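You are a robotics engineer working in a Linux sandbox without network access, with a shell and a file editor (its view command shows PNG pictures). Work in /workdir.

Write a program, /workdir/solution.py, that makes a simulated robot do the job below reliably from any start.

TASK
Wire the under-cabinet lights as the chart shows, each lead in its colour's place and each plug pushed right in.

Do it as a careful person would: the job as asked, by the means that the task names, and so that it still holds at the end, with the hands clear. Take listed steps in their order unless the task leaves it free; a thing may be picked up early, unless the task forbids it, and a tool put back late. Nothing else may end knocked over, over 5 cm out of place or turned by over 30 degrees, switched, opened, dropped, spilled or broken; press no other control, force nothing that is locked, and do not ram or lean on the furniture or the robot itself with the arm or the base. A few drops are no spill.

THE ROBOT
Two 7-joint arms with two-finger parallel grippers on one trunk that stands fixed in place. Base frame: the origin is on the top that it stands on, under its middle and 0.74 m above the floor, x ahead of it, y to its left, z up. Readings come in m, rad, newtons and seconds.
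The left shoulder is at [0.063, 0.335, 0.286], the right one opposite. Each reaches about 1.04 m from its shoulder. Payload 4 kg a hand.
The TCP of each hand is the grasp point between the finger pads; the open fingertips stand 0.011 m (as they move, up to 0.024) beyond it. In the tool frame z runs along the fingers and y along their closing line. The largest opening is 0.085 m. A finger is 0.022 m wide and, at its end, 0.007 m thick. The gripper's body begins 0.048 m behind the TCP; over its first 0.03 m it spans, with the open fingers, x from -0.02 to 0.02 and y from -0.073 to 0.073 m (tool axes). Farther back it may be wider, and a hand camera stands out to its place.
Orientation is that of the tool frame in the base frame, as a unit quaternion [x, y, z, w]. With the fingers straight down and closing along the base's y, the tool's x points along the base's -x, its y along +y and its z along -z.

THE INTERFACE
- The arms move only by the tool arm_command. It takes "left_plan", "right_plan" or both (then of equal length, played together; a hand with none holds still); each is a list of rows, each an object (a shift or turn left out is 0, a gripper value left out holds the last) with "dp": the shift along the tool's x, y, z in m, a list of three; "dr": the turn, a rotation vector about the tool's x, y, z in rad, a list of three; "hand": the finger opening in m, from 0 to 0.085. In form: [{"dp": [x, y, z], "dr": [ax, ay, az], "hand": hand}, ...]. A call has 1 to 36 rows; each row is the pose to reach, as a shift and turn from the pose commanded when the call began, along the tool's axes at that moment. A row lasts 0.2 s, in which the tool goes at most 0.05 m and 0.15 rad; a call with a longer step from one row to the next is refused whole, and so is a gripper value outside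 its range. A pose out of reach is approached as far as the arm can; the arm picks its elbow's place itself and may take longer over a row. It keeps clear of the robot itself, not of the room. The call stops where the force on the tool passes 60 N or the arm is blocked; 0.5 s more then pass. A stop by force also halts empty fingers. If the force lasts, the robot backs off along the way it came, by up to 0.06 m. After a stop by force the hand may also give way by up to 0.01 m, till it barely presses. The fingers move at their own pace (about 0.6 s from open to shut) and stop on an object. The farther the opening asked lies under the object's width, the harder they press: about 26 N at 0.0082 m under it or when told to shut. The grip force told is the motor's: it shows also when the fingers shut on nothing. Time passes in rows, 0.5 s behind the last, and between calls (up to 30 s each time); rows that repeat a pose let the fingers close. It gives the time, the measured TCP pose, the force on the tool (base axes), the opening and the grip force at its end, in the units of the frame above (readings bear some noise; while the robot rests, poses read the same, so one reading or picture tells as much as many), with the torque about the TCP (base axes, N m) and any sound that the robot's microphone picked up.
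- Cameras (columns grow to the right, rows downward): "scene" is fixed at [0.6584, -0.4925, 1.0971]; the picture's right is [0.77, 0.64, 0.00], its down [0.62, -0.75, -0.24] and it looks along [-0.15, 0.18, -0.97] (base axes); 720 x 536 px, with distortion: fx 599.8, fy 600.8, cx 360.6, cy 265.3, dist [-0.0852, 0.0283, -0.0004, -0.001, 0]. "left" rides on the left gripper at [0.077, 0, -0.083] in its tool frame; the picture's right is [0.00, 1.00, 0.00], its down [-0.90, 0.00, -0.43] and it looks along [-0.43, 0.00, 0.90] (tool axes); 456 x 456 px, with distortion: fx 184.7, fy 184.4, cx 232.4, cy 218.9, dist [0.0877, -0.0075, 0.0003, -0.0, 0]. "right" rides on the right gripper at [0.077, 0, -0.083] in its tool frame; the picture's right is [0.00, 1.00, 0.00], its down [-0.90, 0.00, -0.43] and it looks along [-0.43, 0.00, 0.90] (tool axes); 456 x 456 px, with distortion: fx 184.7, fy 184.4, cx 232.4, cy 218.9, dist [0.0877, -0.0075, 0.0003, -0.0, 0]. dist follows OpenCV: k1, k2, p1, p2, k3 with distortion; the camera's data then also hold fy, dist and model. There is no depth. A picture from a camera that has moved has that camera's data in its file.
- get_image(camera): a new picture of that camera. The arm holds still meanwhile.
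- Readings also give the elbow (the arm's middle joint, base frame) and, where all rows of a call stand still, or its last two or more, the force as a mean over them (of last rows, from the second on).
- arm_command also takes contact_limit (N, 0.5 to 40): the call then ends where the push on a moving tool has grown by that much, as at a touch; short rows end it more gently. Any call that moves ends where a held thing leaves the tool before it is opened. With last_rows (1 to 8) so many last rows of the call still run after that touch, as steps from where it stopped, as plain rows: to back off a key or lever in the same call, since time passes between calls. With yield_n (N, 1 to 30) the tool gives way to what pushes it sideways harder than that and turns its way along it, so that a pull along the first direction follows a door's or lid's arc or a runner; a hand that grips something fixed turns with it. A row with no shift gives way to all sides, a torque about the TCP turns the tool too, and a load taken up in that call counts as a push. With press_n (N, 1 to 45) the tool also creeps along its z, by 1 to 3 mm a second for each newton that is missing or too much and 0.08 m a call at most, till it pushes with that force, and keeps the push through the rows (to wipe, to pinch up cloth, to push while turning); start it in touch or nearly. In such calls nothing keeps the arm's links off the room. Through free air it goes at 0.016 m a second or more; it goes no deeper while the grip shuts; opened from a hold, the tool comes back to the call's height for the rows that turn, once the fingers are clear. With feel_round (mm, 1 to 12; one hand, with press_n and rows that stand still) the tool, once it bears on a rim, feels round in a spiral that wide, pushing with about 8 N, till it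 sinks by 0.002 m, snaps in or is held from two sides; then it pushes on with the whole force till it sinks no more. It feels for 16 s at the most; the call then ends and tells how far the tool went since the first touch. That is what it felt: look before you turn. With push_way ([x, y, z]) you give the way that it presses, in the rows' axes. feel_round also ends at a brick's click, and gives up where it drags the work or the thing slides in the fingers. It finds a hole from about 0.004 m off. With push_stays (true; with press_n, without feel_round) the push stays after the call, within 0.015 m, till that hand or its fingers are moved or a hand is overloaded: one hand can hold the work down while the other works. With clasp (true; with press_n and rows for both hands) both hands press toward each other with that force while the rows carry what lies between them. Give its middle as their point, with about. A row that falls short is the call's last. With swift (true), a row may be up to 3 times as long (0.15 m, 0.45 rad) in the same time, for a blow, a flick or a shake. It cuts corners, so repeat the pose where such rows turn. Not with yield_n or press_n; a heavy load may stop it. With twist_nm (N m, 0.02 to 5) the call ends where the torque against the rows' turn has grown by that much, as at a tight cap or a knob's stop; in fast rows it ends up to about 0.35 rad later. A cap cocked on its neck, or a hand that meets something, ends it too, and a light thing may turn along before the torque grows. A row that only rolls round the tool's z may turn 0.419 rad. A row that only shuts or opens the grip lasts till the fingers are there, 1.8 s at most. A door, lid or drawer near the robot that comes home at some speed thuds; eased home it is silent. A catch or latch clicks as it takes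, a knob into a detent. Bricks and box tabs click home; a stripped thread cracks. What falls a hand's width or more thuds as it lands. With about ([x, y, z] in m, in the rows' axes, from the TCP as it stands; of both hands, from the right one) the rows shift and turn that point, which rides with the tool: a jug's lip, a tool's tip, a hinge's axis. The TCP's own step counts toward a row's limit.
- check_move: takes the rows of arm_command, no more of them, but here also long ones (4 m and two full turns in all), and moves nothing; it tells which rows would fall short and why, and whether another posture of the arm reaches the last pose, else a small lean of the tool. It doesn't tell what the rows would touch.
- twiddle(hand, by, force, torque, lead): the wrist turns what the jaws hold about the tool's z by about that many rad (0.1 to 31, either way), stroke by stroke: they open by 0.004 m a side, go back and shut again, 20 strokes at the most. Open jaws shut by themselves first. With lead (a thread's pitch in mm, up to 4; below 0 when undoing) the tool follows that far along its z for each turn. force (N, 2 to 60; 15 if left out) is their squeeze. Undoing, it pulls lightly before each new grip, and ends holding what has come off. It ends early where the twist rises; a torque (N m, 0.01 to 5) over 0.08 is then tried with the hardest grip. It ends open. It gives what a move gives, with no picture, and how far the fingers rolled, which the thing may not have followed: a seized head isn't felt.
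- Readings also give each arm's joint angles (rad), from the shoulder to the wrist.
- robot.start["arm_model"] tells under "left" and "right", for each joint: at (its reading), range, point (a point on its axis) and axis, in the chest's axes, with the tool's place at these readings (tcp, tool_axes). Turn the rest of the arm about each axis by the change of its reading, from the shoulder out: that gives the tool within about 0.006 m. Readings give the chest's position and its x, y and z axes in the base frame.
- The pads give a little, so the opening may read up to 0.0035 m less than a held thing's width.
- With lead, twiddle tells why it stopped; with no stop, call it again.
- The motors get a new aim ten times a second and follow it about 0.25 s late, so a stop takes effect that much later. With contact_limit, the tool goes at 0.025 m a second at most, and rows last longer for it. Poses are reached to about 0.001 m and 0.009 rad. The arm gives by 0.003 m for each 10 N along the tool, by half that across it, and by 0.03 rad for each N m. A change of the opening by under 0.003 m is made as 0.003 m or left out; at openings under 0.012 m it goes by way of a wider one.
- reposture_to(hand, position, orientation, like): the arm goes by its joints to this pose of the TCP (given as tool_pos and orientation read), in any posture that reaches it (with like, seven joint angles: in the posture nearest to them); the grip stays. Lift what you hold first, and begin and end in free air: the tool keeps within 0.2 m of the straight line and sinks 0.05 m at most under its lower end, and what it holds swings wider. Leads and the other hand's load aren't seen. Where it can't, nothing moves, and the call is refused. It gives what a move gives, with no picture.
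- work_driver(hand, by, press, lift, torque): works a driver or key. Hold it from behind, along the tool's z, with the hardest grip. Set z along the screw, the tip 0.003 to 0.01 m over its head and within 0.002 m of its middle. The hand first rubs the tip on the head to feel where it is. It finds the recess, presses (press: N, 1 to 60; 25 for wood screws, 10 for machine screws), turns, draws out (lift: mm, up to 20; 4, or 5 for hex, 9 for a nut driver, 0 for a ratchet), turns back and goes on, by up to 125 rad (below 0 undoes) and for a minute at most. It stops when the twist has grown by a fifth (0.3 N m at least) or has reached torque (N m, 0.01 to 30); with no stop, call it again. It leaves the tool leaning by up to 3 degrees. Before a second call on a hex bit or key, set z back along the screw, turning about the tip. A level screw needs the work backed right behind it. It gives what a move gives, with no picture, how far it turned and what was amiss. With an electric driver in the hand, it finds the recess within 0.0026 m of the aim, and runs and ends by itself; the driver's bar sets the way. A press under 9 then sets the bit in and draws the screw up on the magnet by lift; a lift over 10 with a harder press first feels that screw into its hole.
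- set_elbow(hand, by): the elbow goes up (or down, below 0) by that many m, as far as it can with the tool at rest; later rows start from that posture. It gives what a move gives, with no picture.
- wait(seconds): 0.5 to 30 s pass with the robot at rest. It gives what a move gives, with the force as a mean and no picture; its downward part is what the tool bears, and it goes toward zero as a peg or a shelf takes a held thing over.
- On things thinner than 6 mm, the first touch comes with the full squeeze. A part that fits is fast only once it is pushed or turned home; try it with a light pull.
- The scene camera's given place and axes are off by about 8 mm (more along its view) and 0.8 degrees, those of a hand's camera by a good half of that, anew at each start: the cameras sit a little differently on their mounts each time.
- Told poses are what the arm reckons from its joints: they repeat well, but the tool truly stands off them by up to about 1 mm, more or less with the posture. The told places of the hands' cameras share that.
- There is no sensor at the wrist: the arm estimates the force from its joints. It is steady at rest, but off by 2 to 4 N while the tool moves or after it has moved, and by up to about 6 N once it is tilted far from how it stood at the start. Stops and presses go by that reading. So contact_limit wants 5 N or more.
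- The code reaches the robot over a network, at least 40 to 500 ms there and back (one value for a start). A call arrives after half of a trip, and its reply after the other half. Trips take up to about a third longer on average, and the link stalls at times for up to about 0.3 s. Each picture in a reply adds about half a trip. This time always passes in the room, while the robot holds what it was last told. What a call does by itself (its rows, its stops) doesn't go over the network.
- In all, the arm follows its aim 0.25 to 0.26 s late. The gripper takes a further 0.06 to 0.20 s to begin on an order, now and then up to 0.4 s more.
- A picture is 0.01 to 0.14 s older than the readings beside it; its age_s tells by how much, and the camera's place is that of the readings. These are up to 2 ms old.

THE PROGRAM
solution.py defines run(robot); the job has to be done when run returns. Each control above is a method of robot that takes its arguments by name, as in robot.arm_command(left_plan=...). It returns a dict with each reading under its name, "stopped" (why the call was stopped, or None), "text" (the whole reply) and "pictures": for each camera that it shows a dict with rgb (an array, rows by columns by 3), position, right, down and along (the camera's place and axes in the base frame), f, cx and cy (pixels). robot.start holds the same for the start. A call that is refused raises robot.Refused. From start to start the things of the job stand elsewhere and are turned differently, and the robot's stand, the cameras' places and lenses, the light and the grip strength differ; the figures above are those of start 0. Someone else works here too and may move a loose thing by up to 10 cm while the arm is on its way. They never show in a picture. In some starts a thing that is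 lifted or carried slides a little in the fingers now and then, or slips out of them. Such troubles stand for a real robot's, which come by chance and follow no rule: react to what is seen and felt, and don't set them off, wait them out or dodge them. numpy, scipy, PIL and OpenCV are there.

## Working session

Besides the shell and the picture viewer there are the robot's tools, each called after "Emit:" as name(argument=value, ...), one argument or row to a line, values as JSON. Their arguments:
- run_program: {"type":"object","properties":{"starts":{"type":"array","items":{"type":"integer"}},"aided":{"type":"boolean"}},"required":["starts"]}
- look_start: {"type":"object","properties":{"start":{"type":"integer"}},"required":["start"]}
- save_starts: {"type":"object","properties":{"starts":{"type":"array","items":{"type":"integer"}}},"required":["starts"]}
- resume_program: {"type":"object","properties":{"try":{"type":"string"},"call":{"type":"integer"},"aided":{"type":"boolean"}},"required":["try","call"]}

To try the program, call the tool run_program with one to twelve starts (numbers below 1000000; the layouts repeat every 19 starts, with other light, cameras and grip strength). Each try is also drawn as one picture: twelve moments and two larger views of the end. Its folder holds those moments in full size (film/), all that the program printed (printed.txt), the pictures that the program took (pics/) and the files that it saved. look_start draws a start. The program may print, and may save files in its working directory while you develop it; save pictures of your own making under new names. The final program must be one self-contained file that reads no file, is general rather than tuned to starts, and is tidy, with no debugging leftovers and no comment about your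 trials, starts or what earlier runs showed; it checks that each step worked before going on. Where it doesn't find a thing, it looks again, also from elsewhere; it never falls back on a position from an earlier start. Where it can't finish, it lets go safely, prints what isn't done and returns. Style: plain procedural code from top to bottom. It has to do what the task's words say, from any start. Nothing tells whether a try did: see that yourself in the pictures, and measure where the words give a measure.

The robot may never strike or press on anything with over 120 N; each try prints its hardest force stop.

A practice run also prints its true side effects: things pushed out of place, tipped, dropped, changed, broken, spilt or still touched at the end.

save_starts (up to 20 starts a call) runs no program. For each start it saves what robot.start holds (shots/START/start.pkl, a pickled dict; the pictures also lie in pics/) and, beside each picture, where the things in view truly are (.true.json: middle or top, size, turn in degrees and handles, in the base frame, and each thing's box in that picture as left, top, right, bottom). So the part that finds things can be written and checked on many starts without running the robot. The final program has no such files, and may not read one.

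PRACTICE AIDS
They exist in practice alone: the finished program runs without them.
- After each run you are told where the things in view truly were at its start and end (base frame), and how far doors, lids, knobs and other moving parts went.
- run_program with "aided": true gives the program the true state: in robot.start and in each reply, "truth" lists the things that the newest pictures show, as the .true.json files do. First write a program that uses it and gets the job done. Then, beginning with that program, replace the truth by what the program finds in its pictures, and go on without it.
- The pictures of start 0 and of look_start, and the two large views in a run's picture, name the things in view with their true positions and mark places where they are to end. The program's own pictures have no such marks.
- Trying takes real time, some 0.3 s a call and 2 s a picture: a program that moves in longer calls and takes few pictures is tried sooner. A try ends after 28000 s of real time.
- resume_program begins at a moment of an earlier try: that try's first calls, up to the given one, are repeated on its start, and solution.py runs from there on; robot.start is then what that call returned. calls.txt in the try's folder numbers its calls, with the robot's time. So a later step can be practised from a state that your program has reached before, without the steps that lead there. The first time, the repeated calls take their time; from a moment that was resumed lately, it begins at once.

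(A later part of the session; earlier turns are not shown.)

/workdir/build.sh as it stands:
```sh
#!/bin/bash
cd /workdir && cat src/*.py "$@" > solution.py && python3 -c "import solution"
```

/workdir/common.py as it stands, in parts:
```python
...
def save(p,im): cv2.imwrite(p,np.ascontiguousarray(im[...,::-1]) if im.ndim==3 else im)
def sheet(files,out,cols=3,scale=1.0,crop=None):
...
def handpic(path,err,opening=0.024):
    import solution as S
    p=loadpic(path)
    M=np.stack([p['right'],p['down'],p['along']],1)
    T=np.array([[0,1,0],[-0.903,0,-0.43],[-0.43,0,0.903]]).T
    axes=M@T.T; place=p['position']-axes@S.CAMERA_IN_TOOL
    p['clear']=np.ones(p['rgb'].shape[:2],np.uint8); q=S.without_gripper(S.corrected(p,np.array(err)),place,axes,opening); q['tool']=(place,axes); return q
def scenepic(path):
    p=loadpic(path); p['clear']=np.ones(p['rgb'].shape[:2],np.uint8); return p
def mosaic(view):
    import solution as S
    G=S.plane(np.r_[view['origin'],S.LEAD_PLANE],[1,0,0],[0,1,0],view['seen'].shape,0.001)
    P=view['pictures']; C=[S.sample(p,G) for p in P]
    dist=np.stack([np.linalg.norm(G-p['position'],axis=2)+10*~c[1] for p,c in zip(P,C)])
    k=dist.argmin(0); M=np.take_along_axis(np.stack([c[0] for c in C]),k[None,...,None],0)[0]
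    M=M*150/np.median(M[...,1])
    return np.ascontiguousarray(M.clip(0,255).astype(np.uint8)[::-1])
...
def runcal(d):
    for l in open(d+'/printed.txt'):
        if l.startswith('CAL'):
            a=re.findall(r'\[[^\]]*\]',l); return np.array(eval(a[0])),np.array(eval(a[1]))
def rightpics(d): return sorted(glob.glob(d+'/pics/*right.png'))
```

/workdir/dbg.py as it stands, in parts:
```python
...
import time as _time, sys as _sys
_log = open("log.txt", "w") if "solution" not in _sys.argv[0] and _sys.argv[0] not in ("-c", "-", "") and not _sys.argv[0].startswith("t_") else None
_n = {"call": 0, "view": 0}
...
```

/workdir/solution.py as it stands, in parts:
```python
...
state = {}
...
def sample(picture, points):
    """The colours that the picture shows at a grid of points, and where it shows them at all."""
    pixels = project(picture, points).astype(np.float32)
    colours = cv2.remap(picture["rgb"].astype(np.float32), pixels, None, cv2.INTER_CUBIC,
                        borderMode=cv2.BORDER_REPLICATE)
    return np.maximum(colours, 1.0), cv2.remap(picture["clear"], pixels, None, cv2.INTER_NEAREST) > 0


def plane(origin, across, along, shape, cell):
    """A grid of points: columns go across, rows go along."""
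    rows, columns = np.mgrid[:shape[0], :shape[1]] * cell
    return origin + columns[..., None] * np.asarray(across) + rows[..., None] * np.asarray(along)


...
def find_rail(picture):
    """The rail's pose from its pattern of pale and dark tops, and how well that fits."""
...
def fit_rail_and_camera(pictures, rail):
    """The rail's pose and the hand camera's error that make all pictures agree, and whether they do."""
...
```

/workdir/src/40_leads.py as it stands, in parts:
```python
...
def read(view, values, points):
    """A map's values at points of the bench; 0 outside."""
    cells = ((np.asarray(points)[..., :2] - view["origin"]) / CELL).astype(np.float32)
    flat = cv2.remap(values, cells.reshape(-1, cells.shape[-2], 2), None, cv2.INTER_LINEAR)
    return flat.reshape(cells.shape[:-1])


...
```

Emit:
run_program(
  starts=[1,3,7,8,14,17],
  aided=true,
)

```text
start 1: the program ran to its end; ended at 536 s after 286 calls; force stops 1, the hardest at 60 N; side effects: none; picture: runs/009_start1/film.png
truly, at the start (base frame, m): black lead middle [0.234, -0.284, 0.003]; black plug middle [0.323, -0.306, 0.007], turned 102.0 degrees; black plug middle [0.324, -0.266, 0.007], turned -97.0 degrees; blue lead middle [0.438, -0.283, 0.003]; blue plug middle [0.527, -0.304, 0.007], turned 99.0 degrees; blue plug middle [0.527, -0.264, 0.007], turned -103.0 degrees; white lead middle [0.674, -0.358, 0.002]; white plug middle [0.557, -0.395, 0.007], turned 98.0 degrees; white plug middle [0.546, -0.356, 0.007], turned -88.0 degrees; white lead middle [0.319, -0.396, 0.002]; white plug middle [0.444, -0.407, 0.007], turned 97.0 degrees; white plug middle [0.441, -0.367, 0.007], turned -90.0 degrees; white lead middle [0.789, -0.336, 0.003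]; white plug middle [0.669, -0.349, 0.007], turned -96.0 degrees; white plug middle [0.662, -0.31, 0.007], turned -100.0 degrees; wiring chart middle [0.57, -0.005, 0.133], turned 1.0 degrees
truly, at the end (base frame, m): black lead middle [0.308, -0.336, 0.019]; black plug middle [0.343, -0.249, 0.032], turned 5.0 degrees; black plug middle [0.278, -0.249, 0.032], turned 10.0 degrees; blue lead middle [0.41, -0.335, 0.021]; blue plug middle [0.45, -0.249, 0.032], turned 1.0 degrees; blue plug middle [0.387, -0.249, 0.031], turned 12.0 degrees; white lead middle [0.574, -0.364, 0.016]; white plug middle [0.492, -0.249, 0.032], turned -37.0 degrees; white plug middle [0.664, -0.249, 0.032], turned -44.0 degrees; white lead middle [0.616, -0.404, -0.039]; white plug middle [0.626, -0.452, -0.224], turned 7.0 degrees; white plug middle [0.575, -0.25, 0.032], turned 30.0 degrees; white lead middle [0.846, -0.37, 0.009]; white plug middle [0.866, -0.249, 0.029], turned -10.0 degrees; white plug middle [0.726, -0.31, 0.007], turned 64.0 degrees; leaflet middle [0.54, 0.221, 0.133], turned 180.0 degrees
not plugged in: ['splitter 2', 'light 2']
STEPS None

start 3: the program ran to its end; ended at 474 s after 229 calls; force stops 0; side effects: none; picture: runs/009_start3/film.png
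truly, at the start (base frame, m): black lead middle [0.246, -0.367, 0.003]; black plug middle [0.332, -0.337, 0.007], turned 136.0 degrees; black plug middle [0.311, -0.303, 0.007], turned -64.0 degrees; blue lead middle [0.455, -0.33, 0.003]; blue plug middle [0.546, -0.32, 0.007], turned 118.0 degrees; blue plug middle [0.533, -0.282, 0.007], turned -83.0 degrees; white lead middle [0.814, -0.281, 0.002]; white plug middle [0.695, -0.32, 0.007], turned 102.0 degrees; white plug middle [0.689, -0.28, 0.007], turned -86.0 degrees; white lead middle [0.436, -0.407, 0.002]; white plug middle [0.562, -0.409, 0.007], turned 101.0 degrees; white plug middle [0.557, -0.37, 0.007], turned -86.0 degrees; white lead middle [0.776, -0.414, 0.002]; white plug middle [0.65, -0.419, 0.007], turned 86.0 degrees; white plug middle [0.655, -0.379, 0.007], turned -101.0 degrees; wiring chart middle [0.644, 0.001, 0.133], turned 2.0 degrees
truly, at the end (base frame, m): black lead middle [0.36, -0.336, 0.017]; black plug middle [0.393, -0.248, 0.031], turned 2.0 degrees; black plug middle [0.328, -0.248, 0.031], turned 13.0 degrees; blue lead middle [0.468, -0.336, 0.017]; blue plug middle [0.5, -0.249, 0.031], turned 5.0 degrees; blue plug middle [0.437, -0.248, 0.031], turned 3.0 degrees; white lead middle [0.714, -0.348, 0.016]; white plug middle [0.583, -0.249, 0.031], turned -131.0 degrees; white plug middle [0.815, -0.248, 0.031], turned -3.0 degrees; white lead middle [0.767, -0.344, 0.015]; white plug middle [0.915, -0.249, 0.031], turned 177.0 degrees; white plug middle [0.624, -0.248, 0.031], turned 2.0 degrees; white lead middle [0.63, -0.365, 0.016]; white plug middle [0.542, -0.249, 0.031], turned -18.0 degrees; white plug middle [0.715, -0.249, 0.032], turned -102.0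 degrees; leaflet middle [0.59, 0.221, 0.133], turned 180.0 degrees
not plugged in: []
STEPS None

start 7: the program ran to its end; ended at 677 s after 351 calls; force stops 0; side effects: none; picture: runs/009_start7/film.png
truly, at the start (base frame, m): black lead middle [0.192, -0.233, 0.003]; black plug middle [0.28, -0.255, 0.007], turned 102.0 degrees; black plug middle [0.282, -0.215, 0.007], turned -97.0 degrees; blue lead middle [0.439, -0.242, 0.003]; blue plug middle [0.527, -0.264, 0.007], turned 97.0 degrees; blue plug middle [0.528, -0.225, 0.007], turned -105.0 degrees; white lead middle [0.813, -0.229, 0.002]; white plug middle [0.691, -0.258, 0.007], turned 97.0 degrees; white plug middle [0.688, -0.218, 0.007], turned -90.0 degrees; white lead middle [0.275, -0.332, 0.002]; white plug middle [0.4, -0.342, 0.007], turned 97.0 degrees; white plug middle [0.397, -0.303, 0.007], turned -90.0 degrees; white lead middle [0.615, -0.344, 0.002]; white plug middle [0.492, -0.372, 0.007], turned 97.0 degrees; white plug middle [0.49, -0.331, 0.007], turned -91.0 degrees; wiring chart middle [0.632, 0.03, 0.133], turned 1.0 degrees
truly, at the end (base frame, m): black lead middle [0.309, -0.286, 0.018]; black plug middle [0.343, -0.198, 0.031], turned 2.0 degrees; black plug middle [0.278, -0.198, 0.031], turned 152.0 degrees; blue lead middle [0.41, -0.285, 0.021]; blue plug middle [0.45, -0.198, 0.031], turned -165.0 degrees; blue plug middle [0.387, -0.198, 0.031], turned -149.0 degrees; white lead middle [0.72, -0.294, 0.015]; white plug middle [0.574, -0.198, 0.031], turned -1.0 degrees; white plug middle [0.865, -0.198, 0.031], turned -1.0 degrees; white lead middle [0.274, -0.347, 0.002]; white plug middle [0.397, -0.351, 0.007], turned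 102.0 degrees; white plug middle [0.399, -0.332, 0.007], turned 94.0 degrees; white lead middle [0.615, -0.344, 0.002]; white plug middle [0.492, -0.371, 0.007], turned 116.0 degrees; white plug middle [0.49, -0.331, 0.007], turned -111.0 degrees; leaflet middle [0.54, 0.271, 0.133], turned 180.0 degrees
not plugged in: ['splitter 1', 'splitter 2', 'light 1', 'light 2']
STEPS None

start 8: the program ran to its end; ended at 576 s after 259 calls; force stops 0; side effects: none; picture: runs/009_start8/film.png
truly, at the start (base frame, m): black lead middle [0.17, -0.239, 0.003]; black plug middle [0.259, -0.257, 0.007], turned 105.0 degrees; black plug middle [0.259, -0.217, 0.007], turned -95.0 degrees; blue lead middle [0.366, -0.295, 0.003]; blue plug middle [0.452, -0.264, 0.007], turned 130.0 degrees; blue plug middle [0.431, -0.231, 0.007], turned -65.0 degrees; white lead middle [0.787, -0.234, 0.002]; white plug middle [0.663, -0.253, 0.007], turned 93.0 degrees; white plug middle [0.663, -0.212, 0.007], turned -95.0 degrees; white lead middle [0.38, -0.349, 0.003]; white plug middle [0.505, -0.365, 0.007], turned -88.0 degrees; white plug middle [0.503, -0.325, 0.007], turned -86.0 degrees; white lead middle [0.696, -0.285, 0.002]; white plug middle [0.588, -0.284, 0.007], turned 110.0 degrees; white plug middle [0.576, -0.245, 0.007], turned -78.0 degrees; wiring chart middle [0.467, 0.032, 0.133], turned -2.0 degrees
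truly, at the end (base frame, m): black lead middle [0.31, -0.286, 0.017]; black plug middle [0.343, -0.199, 0.032], turned 7.0 degrees; black plug middle [0.278, -0.198, 0.031], turned 160.0 degrees; blue lead middle [0.417, -0.285, 0.016]; blue plug middle [0.45, -0.198, 0.031], turned -1.0 degrees; blue plug middle [0.387, -0.198, 0.031], turned -1.0 degrees; white lead middle [0.657, -0.296, 0.017]; white plug middle [0.534, -0.199, 0.031], turned 134.0 degrees; white plug middle [0.765, -0.199, 0.031], turned -6.0 degrees; white lead middle [0.729, -0.297, 0.016]; white plug middle [0.865, -0.198, 0.031], turned -179.0 degrees; white plug middle [0.677, -0.252, 0.013], turned 1.0 degrees; white lead middle [0.561, -0.308, 0.012]; white plug middle [0.492, -0.199, 0.032], turned -20.0 degrees; white plug middle [0.665, -0.198, 0.031], turned 1.0 degrees; leaflet middle [0.54, 0.271, 0.133], turned 180.0 degrees
not plugged in: []
STEPS None

start 14: the program ran to its end; ended at 451 s after 224 calls; force stops 0; side effects: none; picture: runs/009_start14/film.png
truly, at the start (base frame, m): black lead middle [0.266, -0.279, 0.003]; black plug middle [0.347, -0.321, 0.007], turned 88.0 degrees; black plug middle [0.357, -0.282, 0.007], turned -109.0 degrees; blue lead middle [0.426, -0.268, 0.005]; blue plug middle [0.505, -0.306, 0.007], turned 75.0 degrees; blue plug middle [0.517, -0.268, 0.007], turned 82.0 degrees; white lead middle [0.786, -0.298, 0.003]; white plug middle [0.667, -0.326, 0.007], turned 103.0 degrees; white plug middle [0.659, -0.286, 0.007], turned -80.0 degrees; white lead middle [0.47, -0.319, 0.002]; white plug middle [0.595, -0.313, 0.007], turned 105.0 degrees; white plug middle [0.587, -0.274, 0.007], turned -83.0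 degrees; white lead middle [0.872, -0.341, 0.002]; white plug middle [0.746, -0.349, 0.007], turned 90.0 degrees; white plug middle [0.75, -0.309, 0.007], turned -103.0 degrees; wiring chart middle [0.491, -0.011, 0.133], turned 0.0 degrees
truly, at the end (base frame, m): black lead middle [0.36, -0.336, 0.017]; black plug middle [0.393, -0.248, 0.031], turned 0.0 degrees; black plug middle [0.328, -0.248, 0.031], turned 175.0 degrees; blue lead middle [0.462, -0.333, 0.015]; blue plug middle [0.5, -0.248, 0.031], turned 0.0 degrees; blue plug middle [0.437, -0.248, 0.031], turned 0.0 degrees; white lead middle [0.663, -0.352, 0.014]; white plug middle [0.542, -0.248, 0.031], turned -172.0 degrees; white plug middle [0.715, -0.249, 0.032], turned -161.0 degrees; white lead middle [0.747, -0.336, 0.018]; white plug middle [0.914, -0.249, 0.031], turned 175.0 degrees; white plug middle [0.624, -0.248, 0.031], turned -168.0 degrees; white lead middle [0.697, -0.355, 0.013]; white plug middle [0.583, -0.249, 0.032], turned -87.0 degrees; white plug middle [0.815, -0.249, 0.032], turned -11.0 degrees; leaflet middle [0.59, 0.221, 0.133], turned 180.0 degrees
not plugged in: []
STEPS None

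start 17: the program ran to its end; ended at 565 s after 283 calls; force stops 0; side effects: none; picture: runs/009_start17/film.png
truly, at the start (base frame, m): black lead middle [0.243, -0.269, 0.003]; black plug middle [0.334, -0.26, 0.007], turned 112.0 degrees; black plug middle [0.322, -0.222, 0.007], turned -79.0 degrees; blue lead middle [0.395, -0.249, 0.003]; blue plug middle [0.476, -0.262, 0.007], turned 92.0 degrees; blue plug middle [0.478, -0.222, 0.007], turned -99.0 degrees; white lead middle [0.823, -0.28, 0.002]; white plug middle [0.698, -0.27, 0.007], turned 79.0 degrees; white plug middle [0.707, -0.231, 0.007], turned -109.0 degrees; white lead middle [0.412, -0.292, 0.004]; white plug middle [0.519, -0.335, 0.007], turned 59.0 degrees; white plug middle [0.54, -0.302, 0.007], turned 61.0 degrees; white lead middle [0.826, -0.367, 0.002]; white plug middle [0.7, -0.358, 0.007], turned 80.0 degrees; white plug middle [0.71, -0.318, 0.007], turned -108.0 degrees; wiring chart middle [0.535, 0.03, 0.133], turned -1.0 degrees
truly, at the end (base frame, m): black lead middle [0.324, -0.29, 0.013]; black plug middle [0.318, -0.208, 0.007], turned 4.0 degrees; black plug middle [0.328, -0.198, 0.031], turned 15.0 degrees; blue lead middle [0.473, -0.279, 0.015]; blue plug middle [0.5, -0.198, 0.031], turned 7.0 degrees; blue plug middle [0.437, -0.198, 0.031], turned 4.0 degrees; white lead middle [0.71, -0.304, 0.015]; white plug middle [0.583, -0.199, 0.032], turned -30.0 degrees; white plug middle [0.815, -0.199, 0.031], turned -4.0 degrees; white lead middle [0.757, -0.292, 0.017]; white plug middle [0.915, -0.199, 0.031], turned 178.0 degrees; white plug middle [0.624, -0.199, 0.031], turned 1.0 degrees; white lead middle [0.805, -0.405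, -0.003]; white plug middle [0.724, -0.32, 0.007], turned -144.0 degrees; white plug middle [0.729, -0.303, 0.007], turned -138.0 degrees; leaflet middle [0.59, 0.271, 0.133], turned 180.0 degrees
not plugged in: ['dimmer IN', 'splitter 1', 'light 1']
STEPS None
```

```bash
cd /workdir; python3 - <<'E'
s=open('dbg.py').read()
i=s.index('_log = open'); j=s.index('\n',i)
s=s[:i]+'import os as _os\n_log = None if _os.environ.get("OFFLINE") else open("log.txt", "w")'+s[j:]
open('dbg.py','w').write(s)
s=open('common.py').read()
open('common.py','w').write("import os; os.environ['OFFLINE']='1'\n"+s)
E
sed -i 's/&& python3 -c/\&\& OFFLINE=1 python3 -c/' build.sh; ./build.sh dbg.py; ls runs/009_start1 runs/009_start1/film | head -40; python3 - <<'E'
from common import *
fs=[f'runs/009_start{s}/v01_survey.jpg' for s in (1,3,7,8,14,17)]
sheet(fs,'v/a.png',cols=2,scale=0.95)
E
```

```text
runs/009_start1:
calls.txt
film
film.png
pics
printed.txt
solution.py
v01.pkl
v01_survey.jpg

runs/009_start1/film:
00_0s.png
01_21s.png
02_47s.png
03_74s.png
04_102s.png
05_136s.png
06_161s.png
07_239s.png
08_300s.png
09_375s.png
10_446s.png
11_536s.png
```

View /workdir/v/a.png

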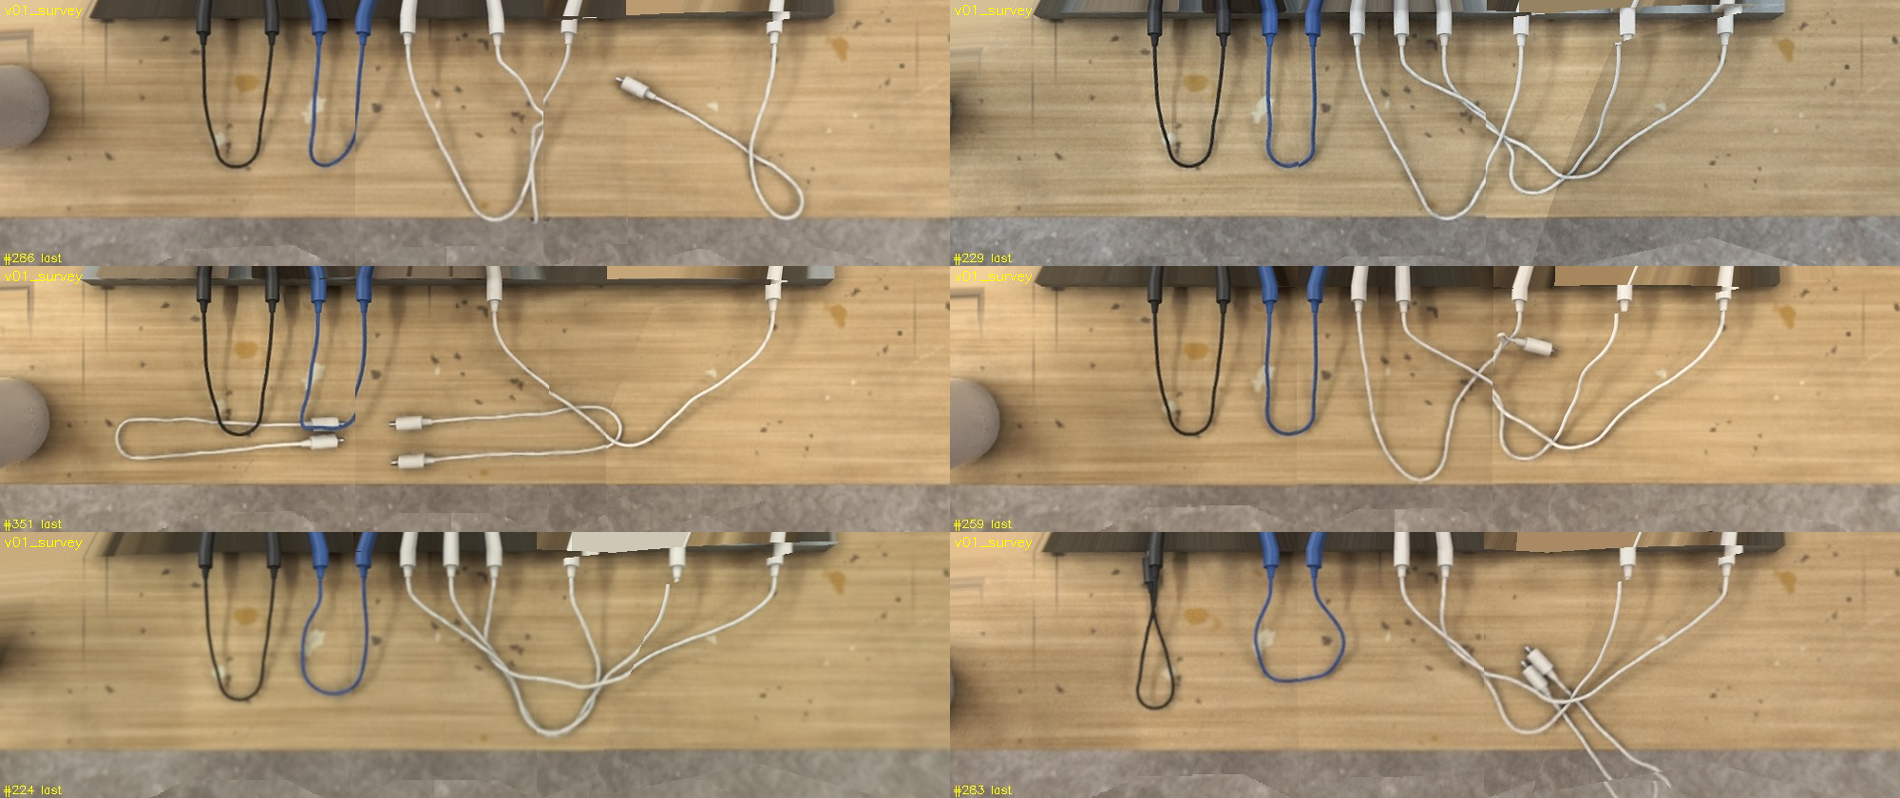

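```bash
cd /workdir; cat > t_seq.py <<'E'
from common import *
import solution as S, sys
S.state['seated']=set()
for s in sys.argv[1:]:
    d=f'runs/009_start{s}'
    f=rightpics(d)
    if '000' in f[0]: f=f[1:]
    rail,_=S.find_rail(scenepic(sorted(glob.glob(d+'/pics/*scene.png'))[-1]))
    r,e,g=S.fit_rail_and_camera([handpic(x,np.zeros(6)) for x in f[:7]],rail)
    groups=[[]]
    for x in f[7:]:
        p=handpic(x,e)
        if p['tool'][0][2]>0.13:
            if len(groups[-1])>=2 and (p['tool'][0][0]-groups[-1][-1]['tool'][0][0])*(groups[-1][1]['tool'][0][0]-groups[-1][0]['tool'][0][0])<=1e-4: groups.append([])
            groups[-1].append(p)
        elif groups[-1]: groups.append([])
    ims=[]
    for P in groups:
        if not P: continue
        v=dict(origin=r[:2]+[-0.17,-0.235],seen=np.zeros((240,870)),pictures=P)
        ims.append(mosaic(v))
    ims=ims[:14]
    if len(ims)%2: ims.append(ims[0]*0)
    n=len(ims)//2
    save(f'v/s{s}.png',np.hstack([np.vstack(ims[:n]),np.vstack(ims[n:])])); print(s,len(groups),r,g)
E
python3 t_seq.py 1 3 7 8 14 17
```

```text
1 15 [ 0.27736201 -0.23666199  0.00189828] True
3 11 [ 0.32835776 -0.23683248  0.00154189] True
7 19 [ 2.79328240e-01 -1.86837151e-01 -2.06540182e-04] True
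8 13 [ 0.27718783 -0.18495246 -0.00186489] True
14 11 [ 0.32732448 -0.23580512 -0.0006605 ] True
17 18 [ 0.32855254 -0.1852316  -0.00041873] True
```

View /workdir/v/s1.png

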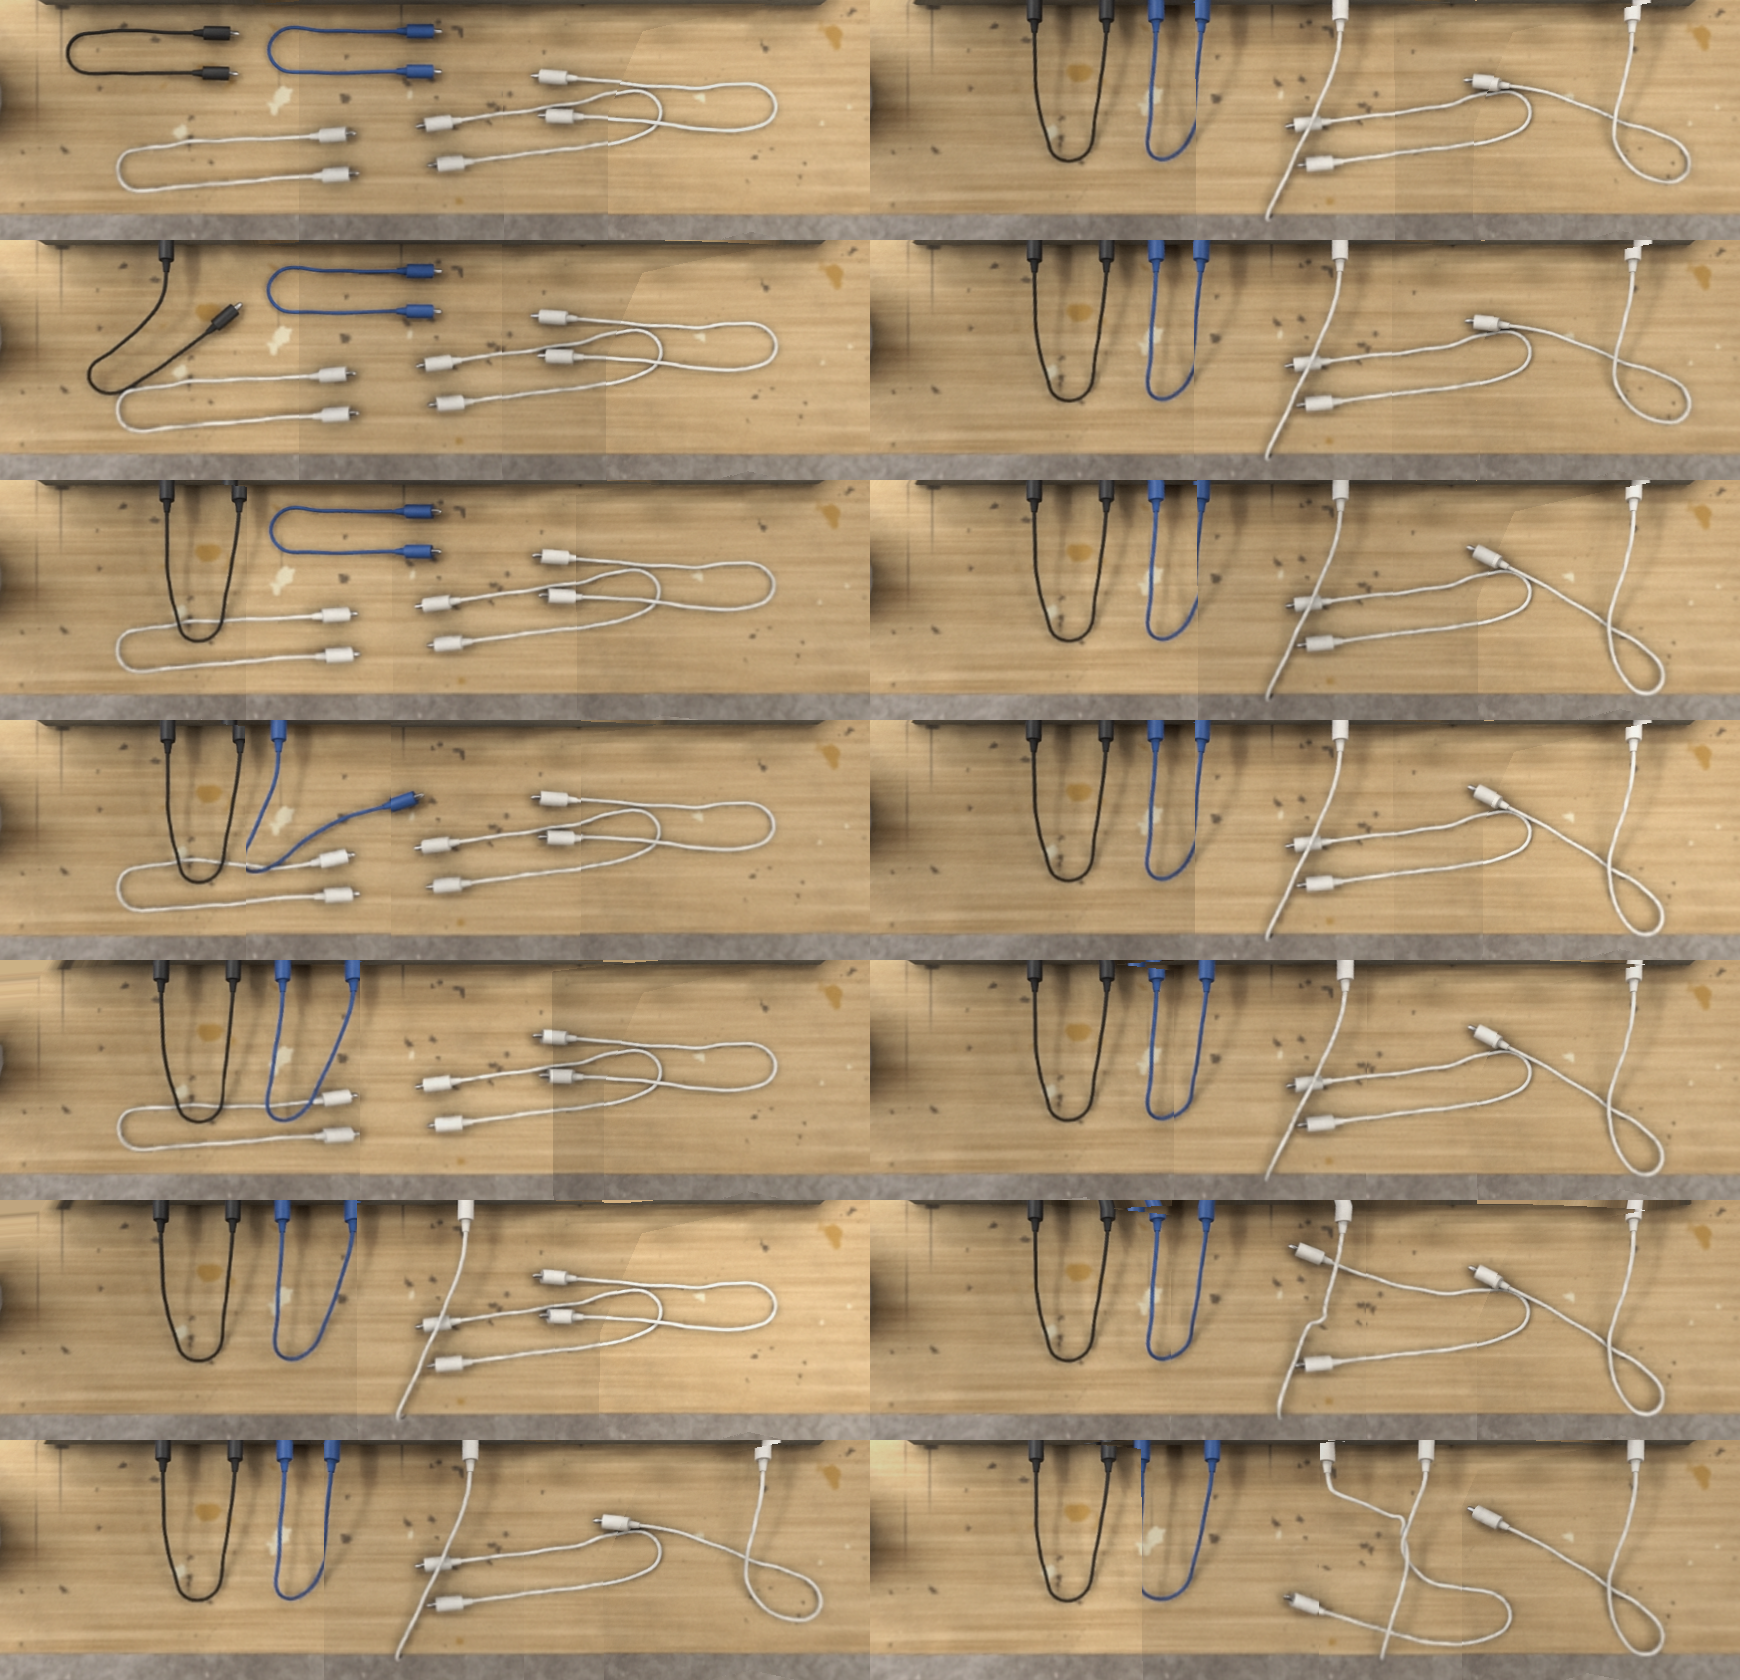

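View /workdir/v/s8.png

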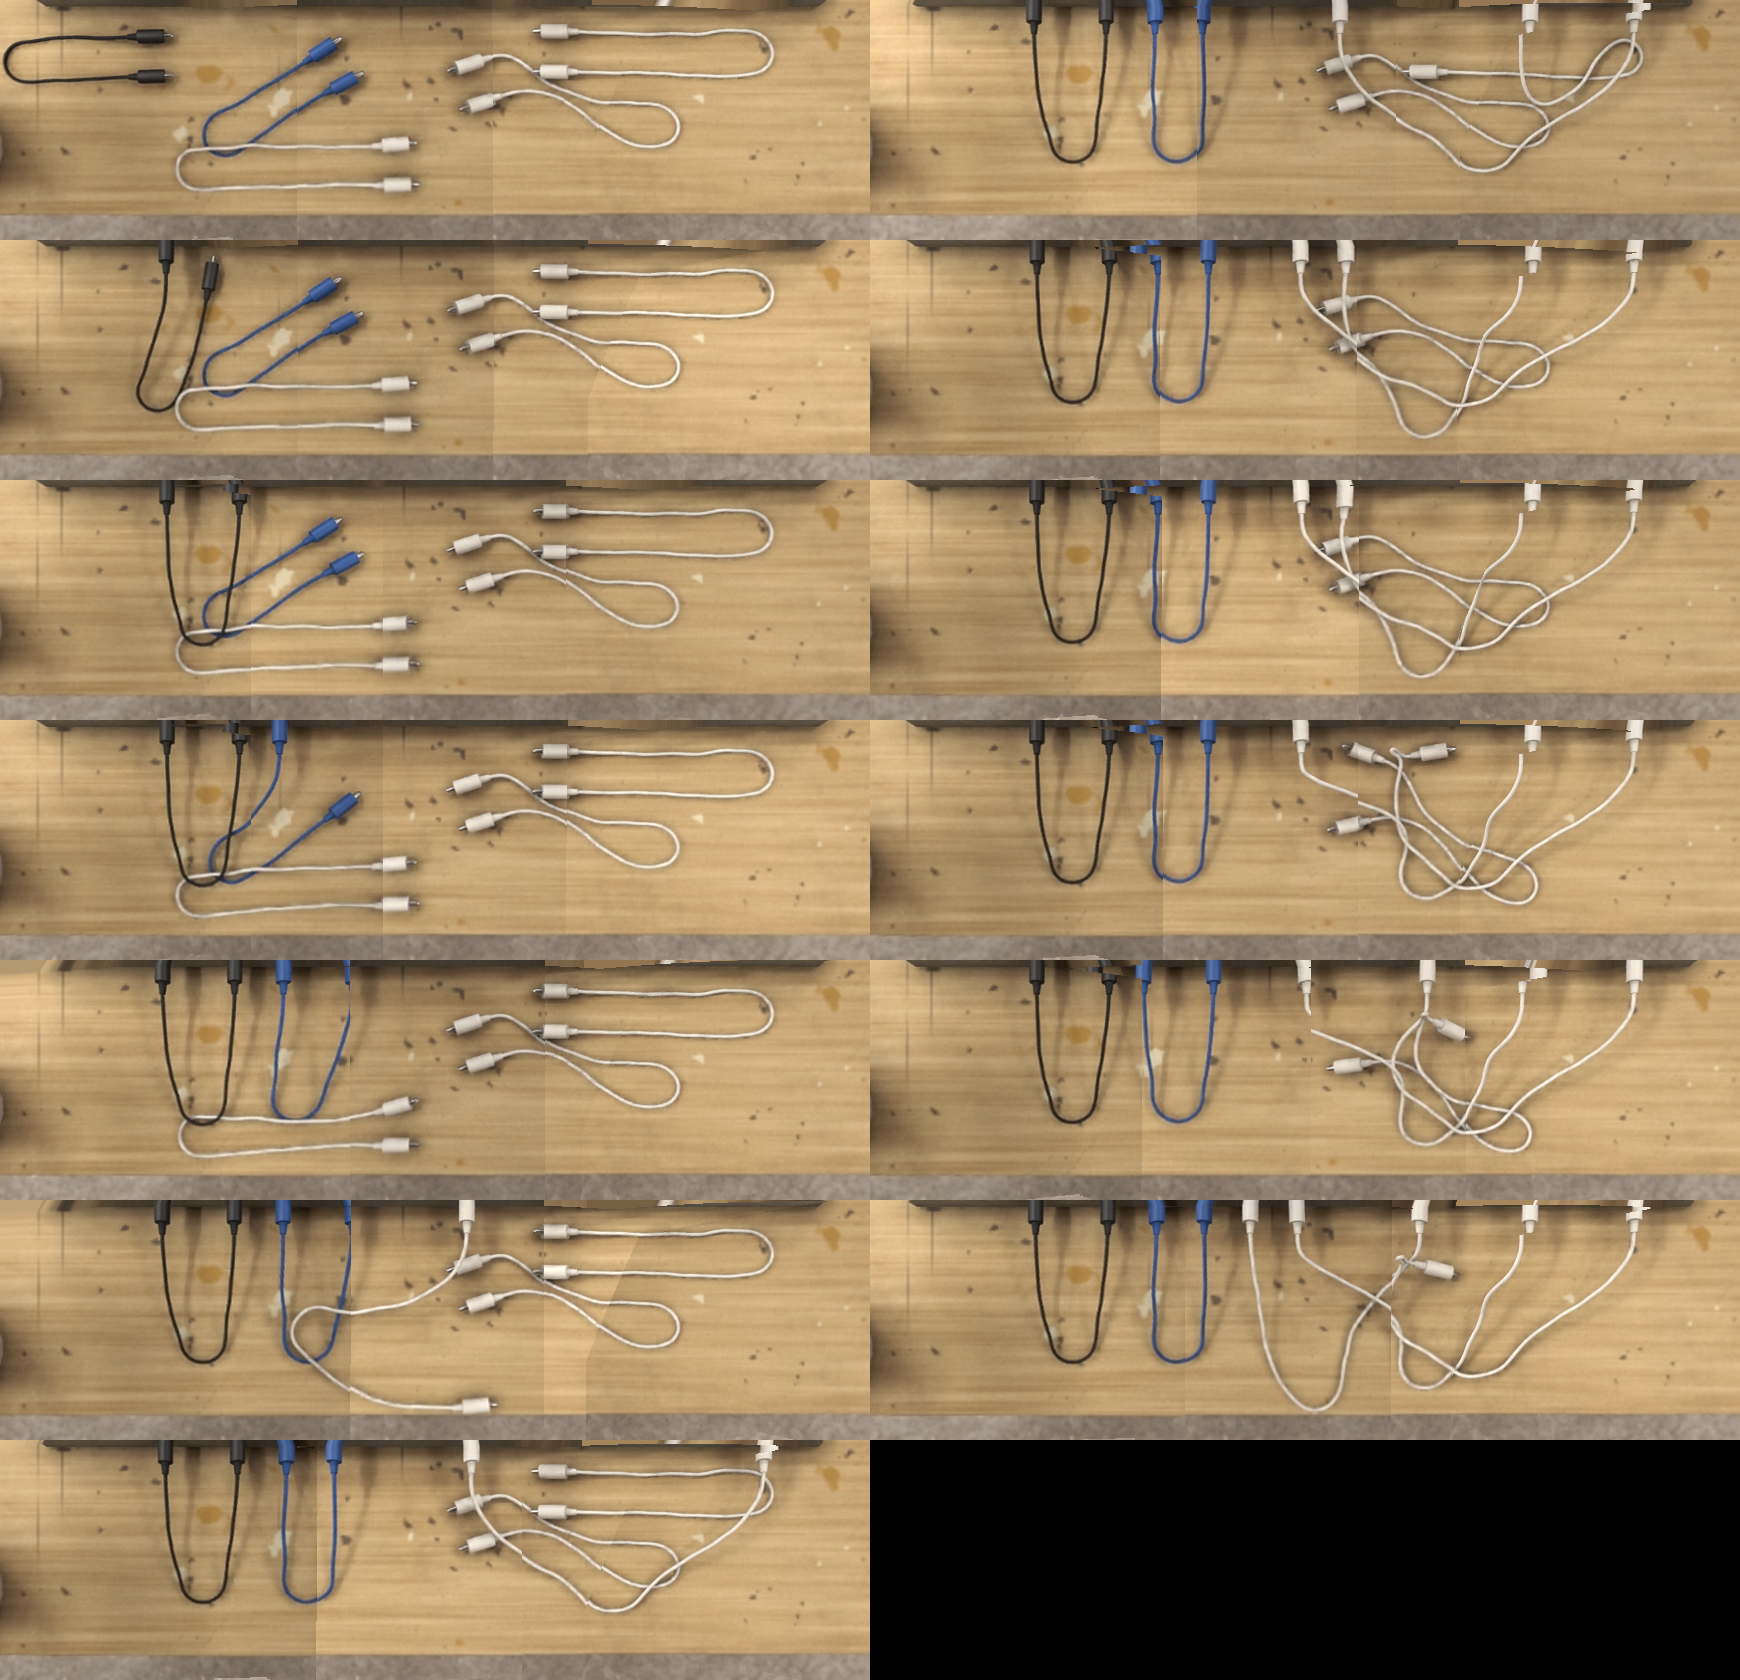

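View /workdir/v/s17.png

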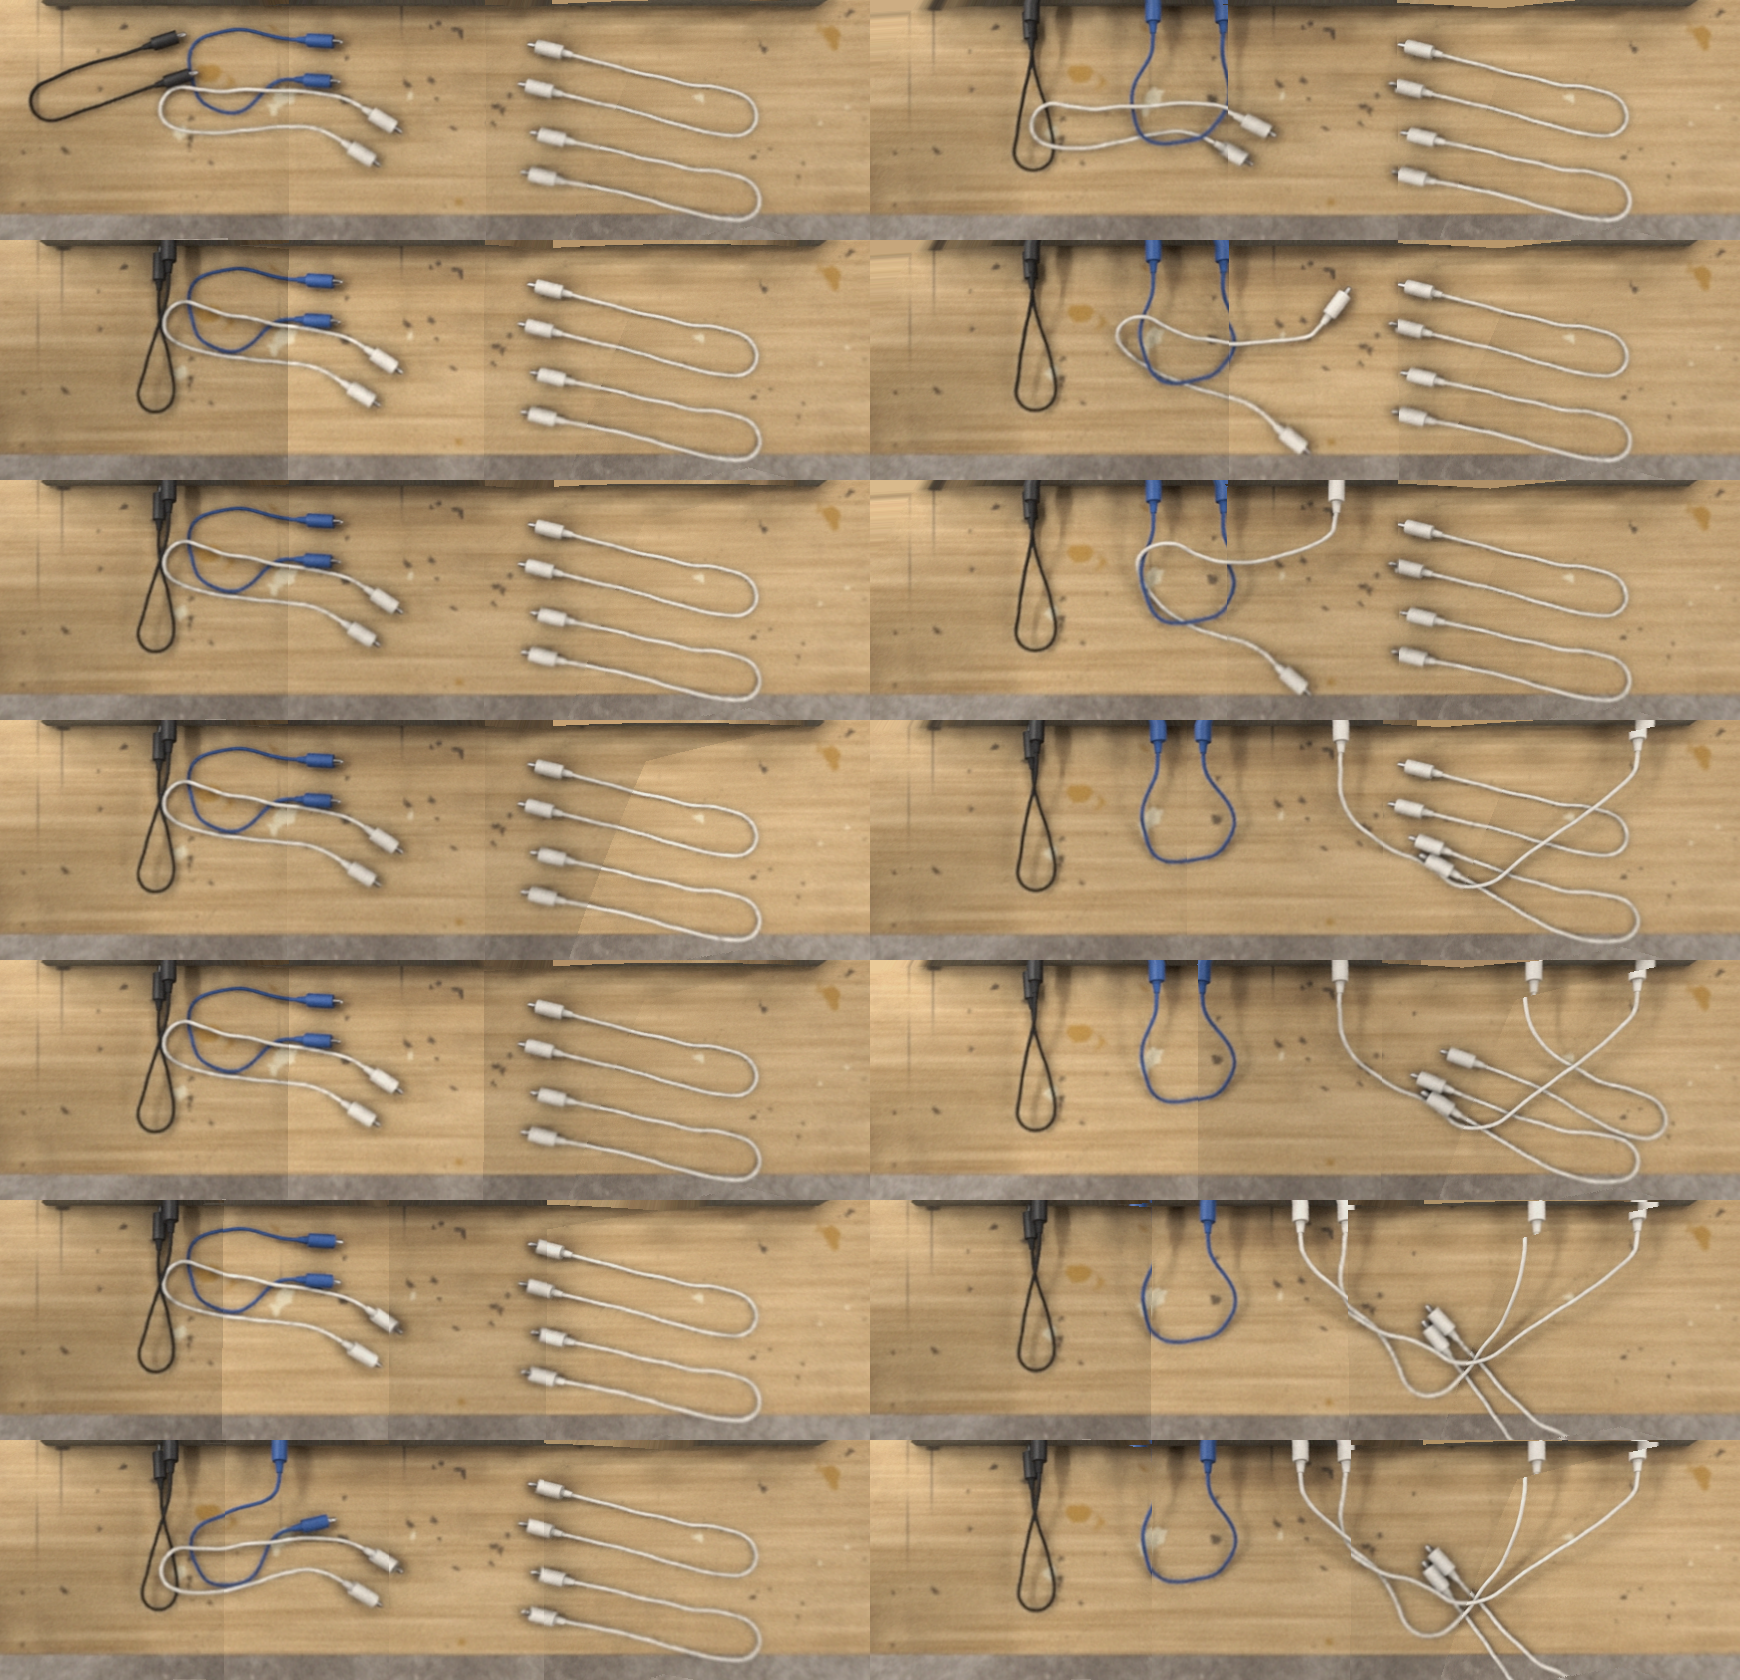

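```bash
cd /workdir; python3 - <<'E'
from common import *
import solution as S
d='runs/008_start4'; r,e=runcal(d)
p=handpic(rightpics(d)[-2],e); place,axes=p['tool']
ims=[]
for x in (0.011,0.0135):
    G=S.plane(place+axes@[x,-0.08,0.035],axes[:,1],-axes[:,2],(400,640),0.00025)
    c,_=S.sample(p,G); im=np.ascontiguousarray((255*(c/255)**0.5).clip(0,255).astype(np.uint8))
    for y in range(-70,71,10):
        u=int((y+80)*4); cv2.line(im,(u,0),(u,399),(0,255,255) if y else (255,0,0),1); cv2.putText(im,str(y),(u+1,10),0,0.35,(255,255,0),1)
    for h in range(0,90,10):
        v=int((11+h)*4); cv2.line(im,(0,v),(639,v),(0,255,255),1); cv2.putText(im,str(h),(0,v-2),0,0.35,(255,255,0),1)
    ims.append(im)
save('v/a.png',np.hstack(ims))
E
```

```text
(no output)
```

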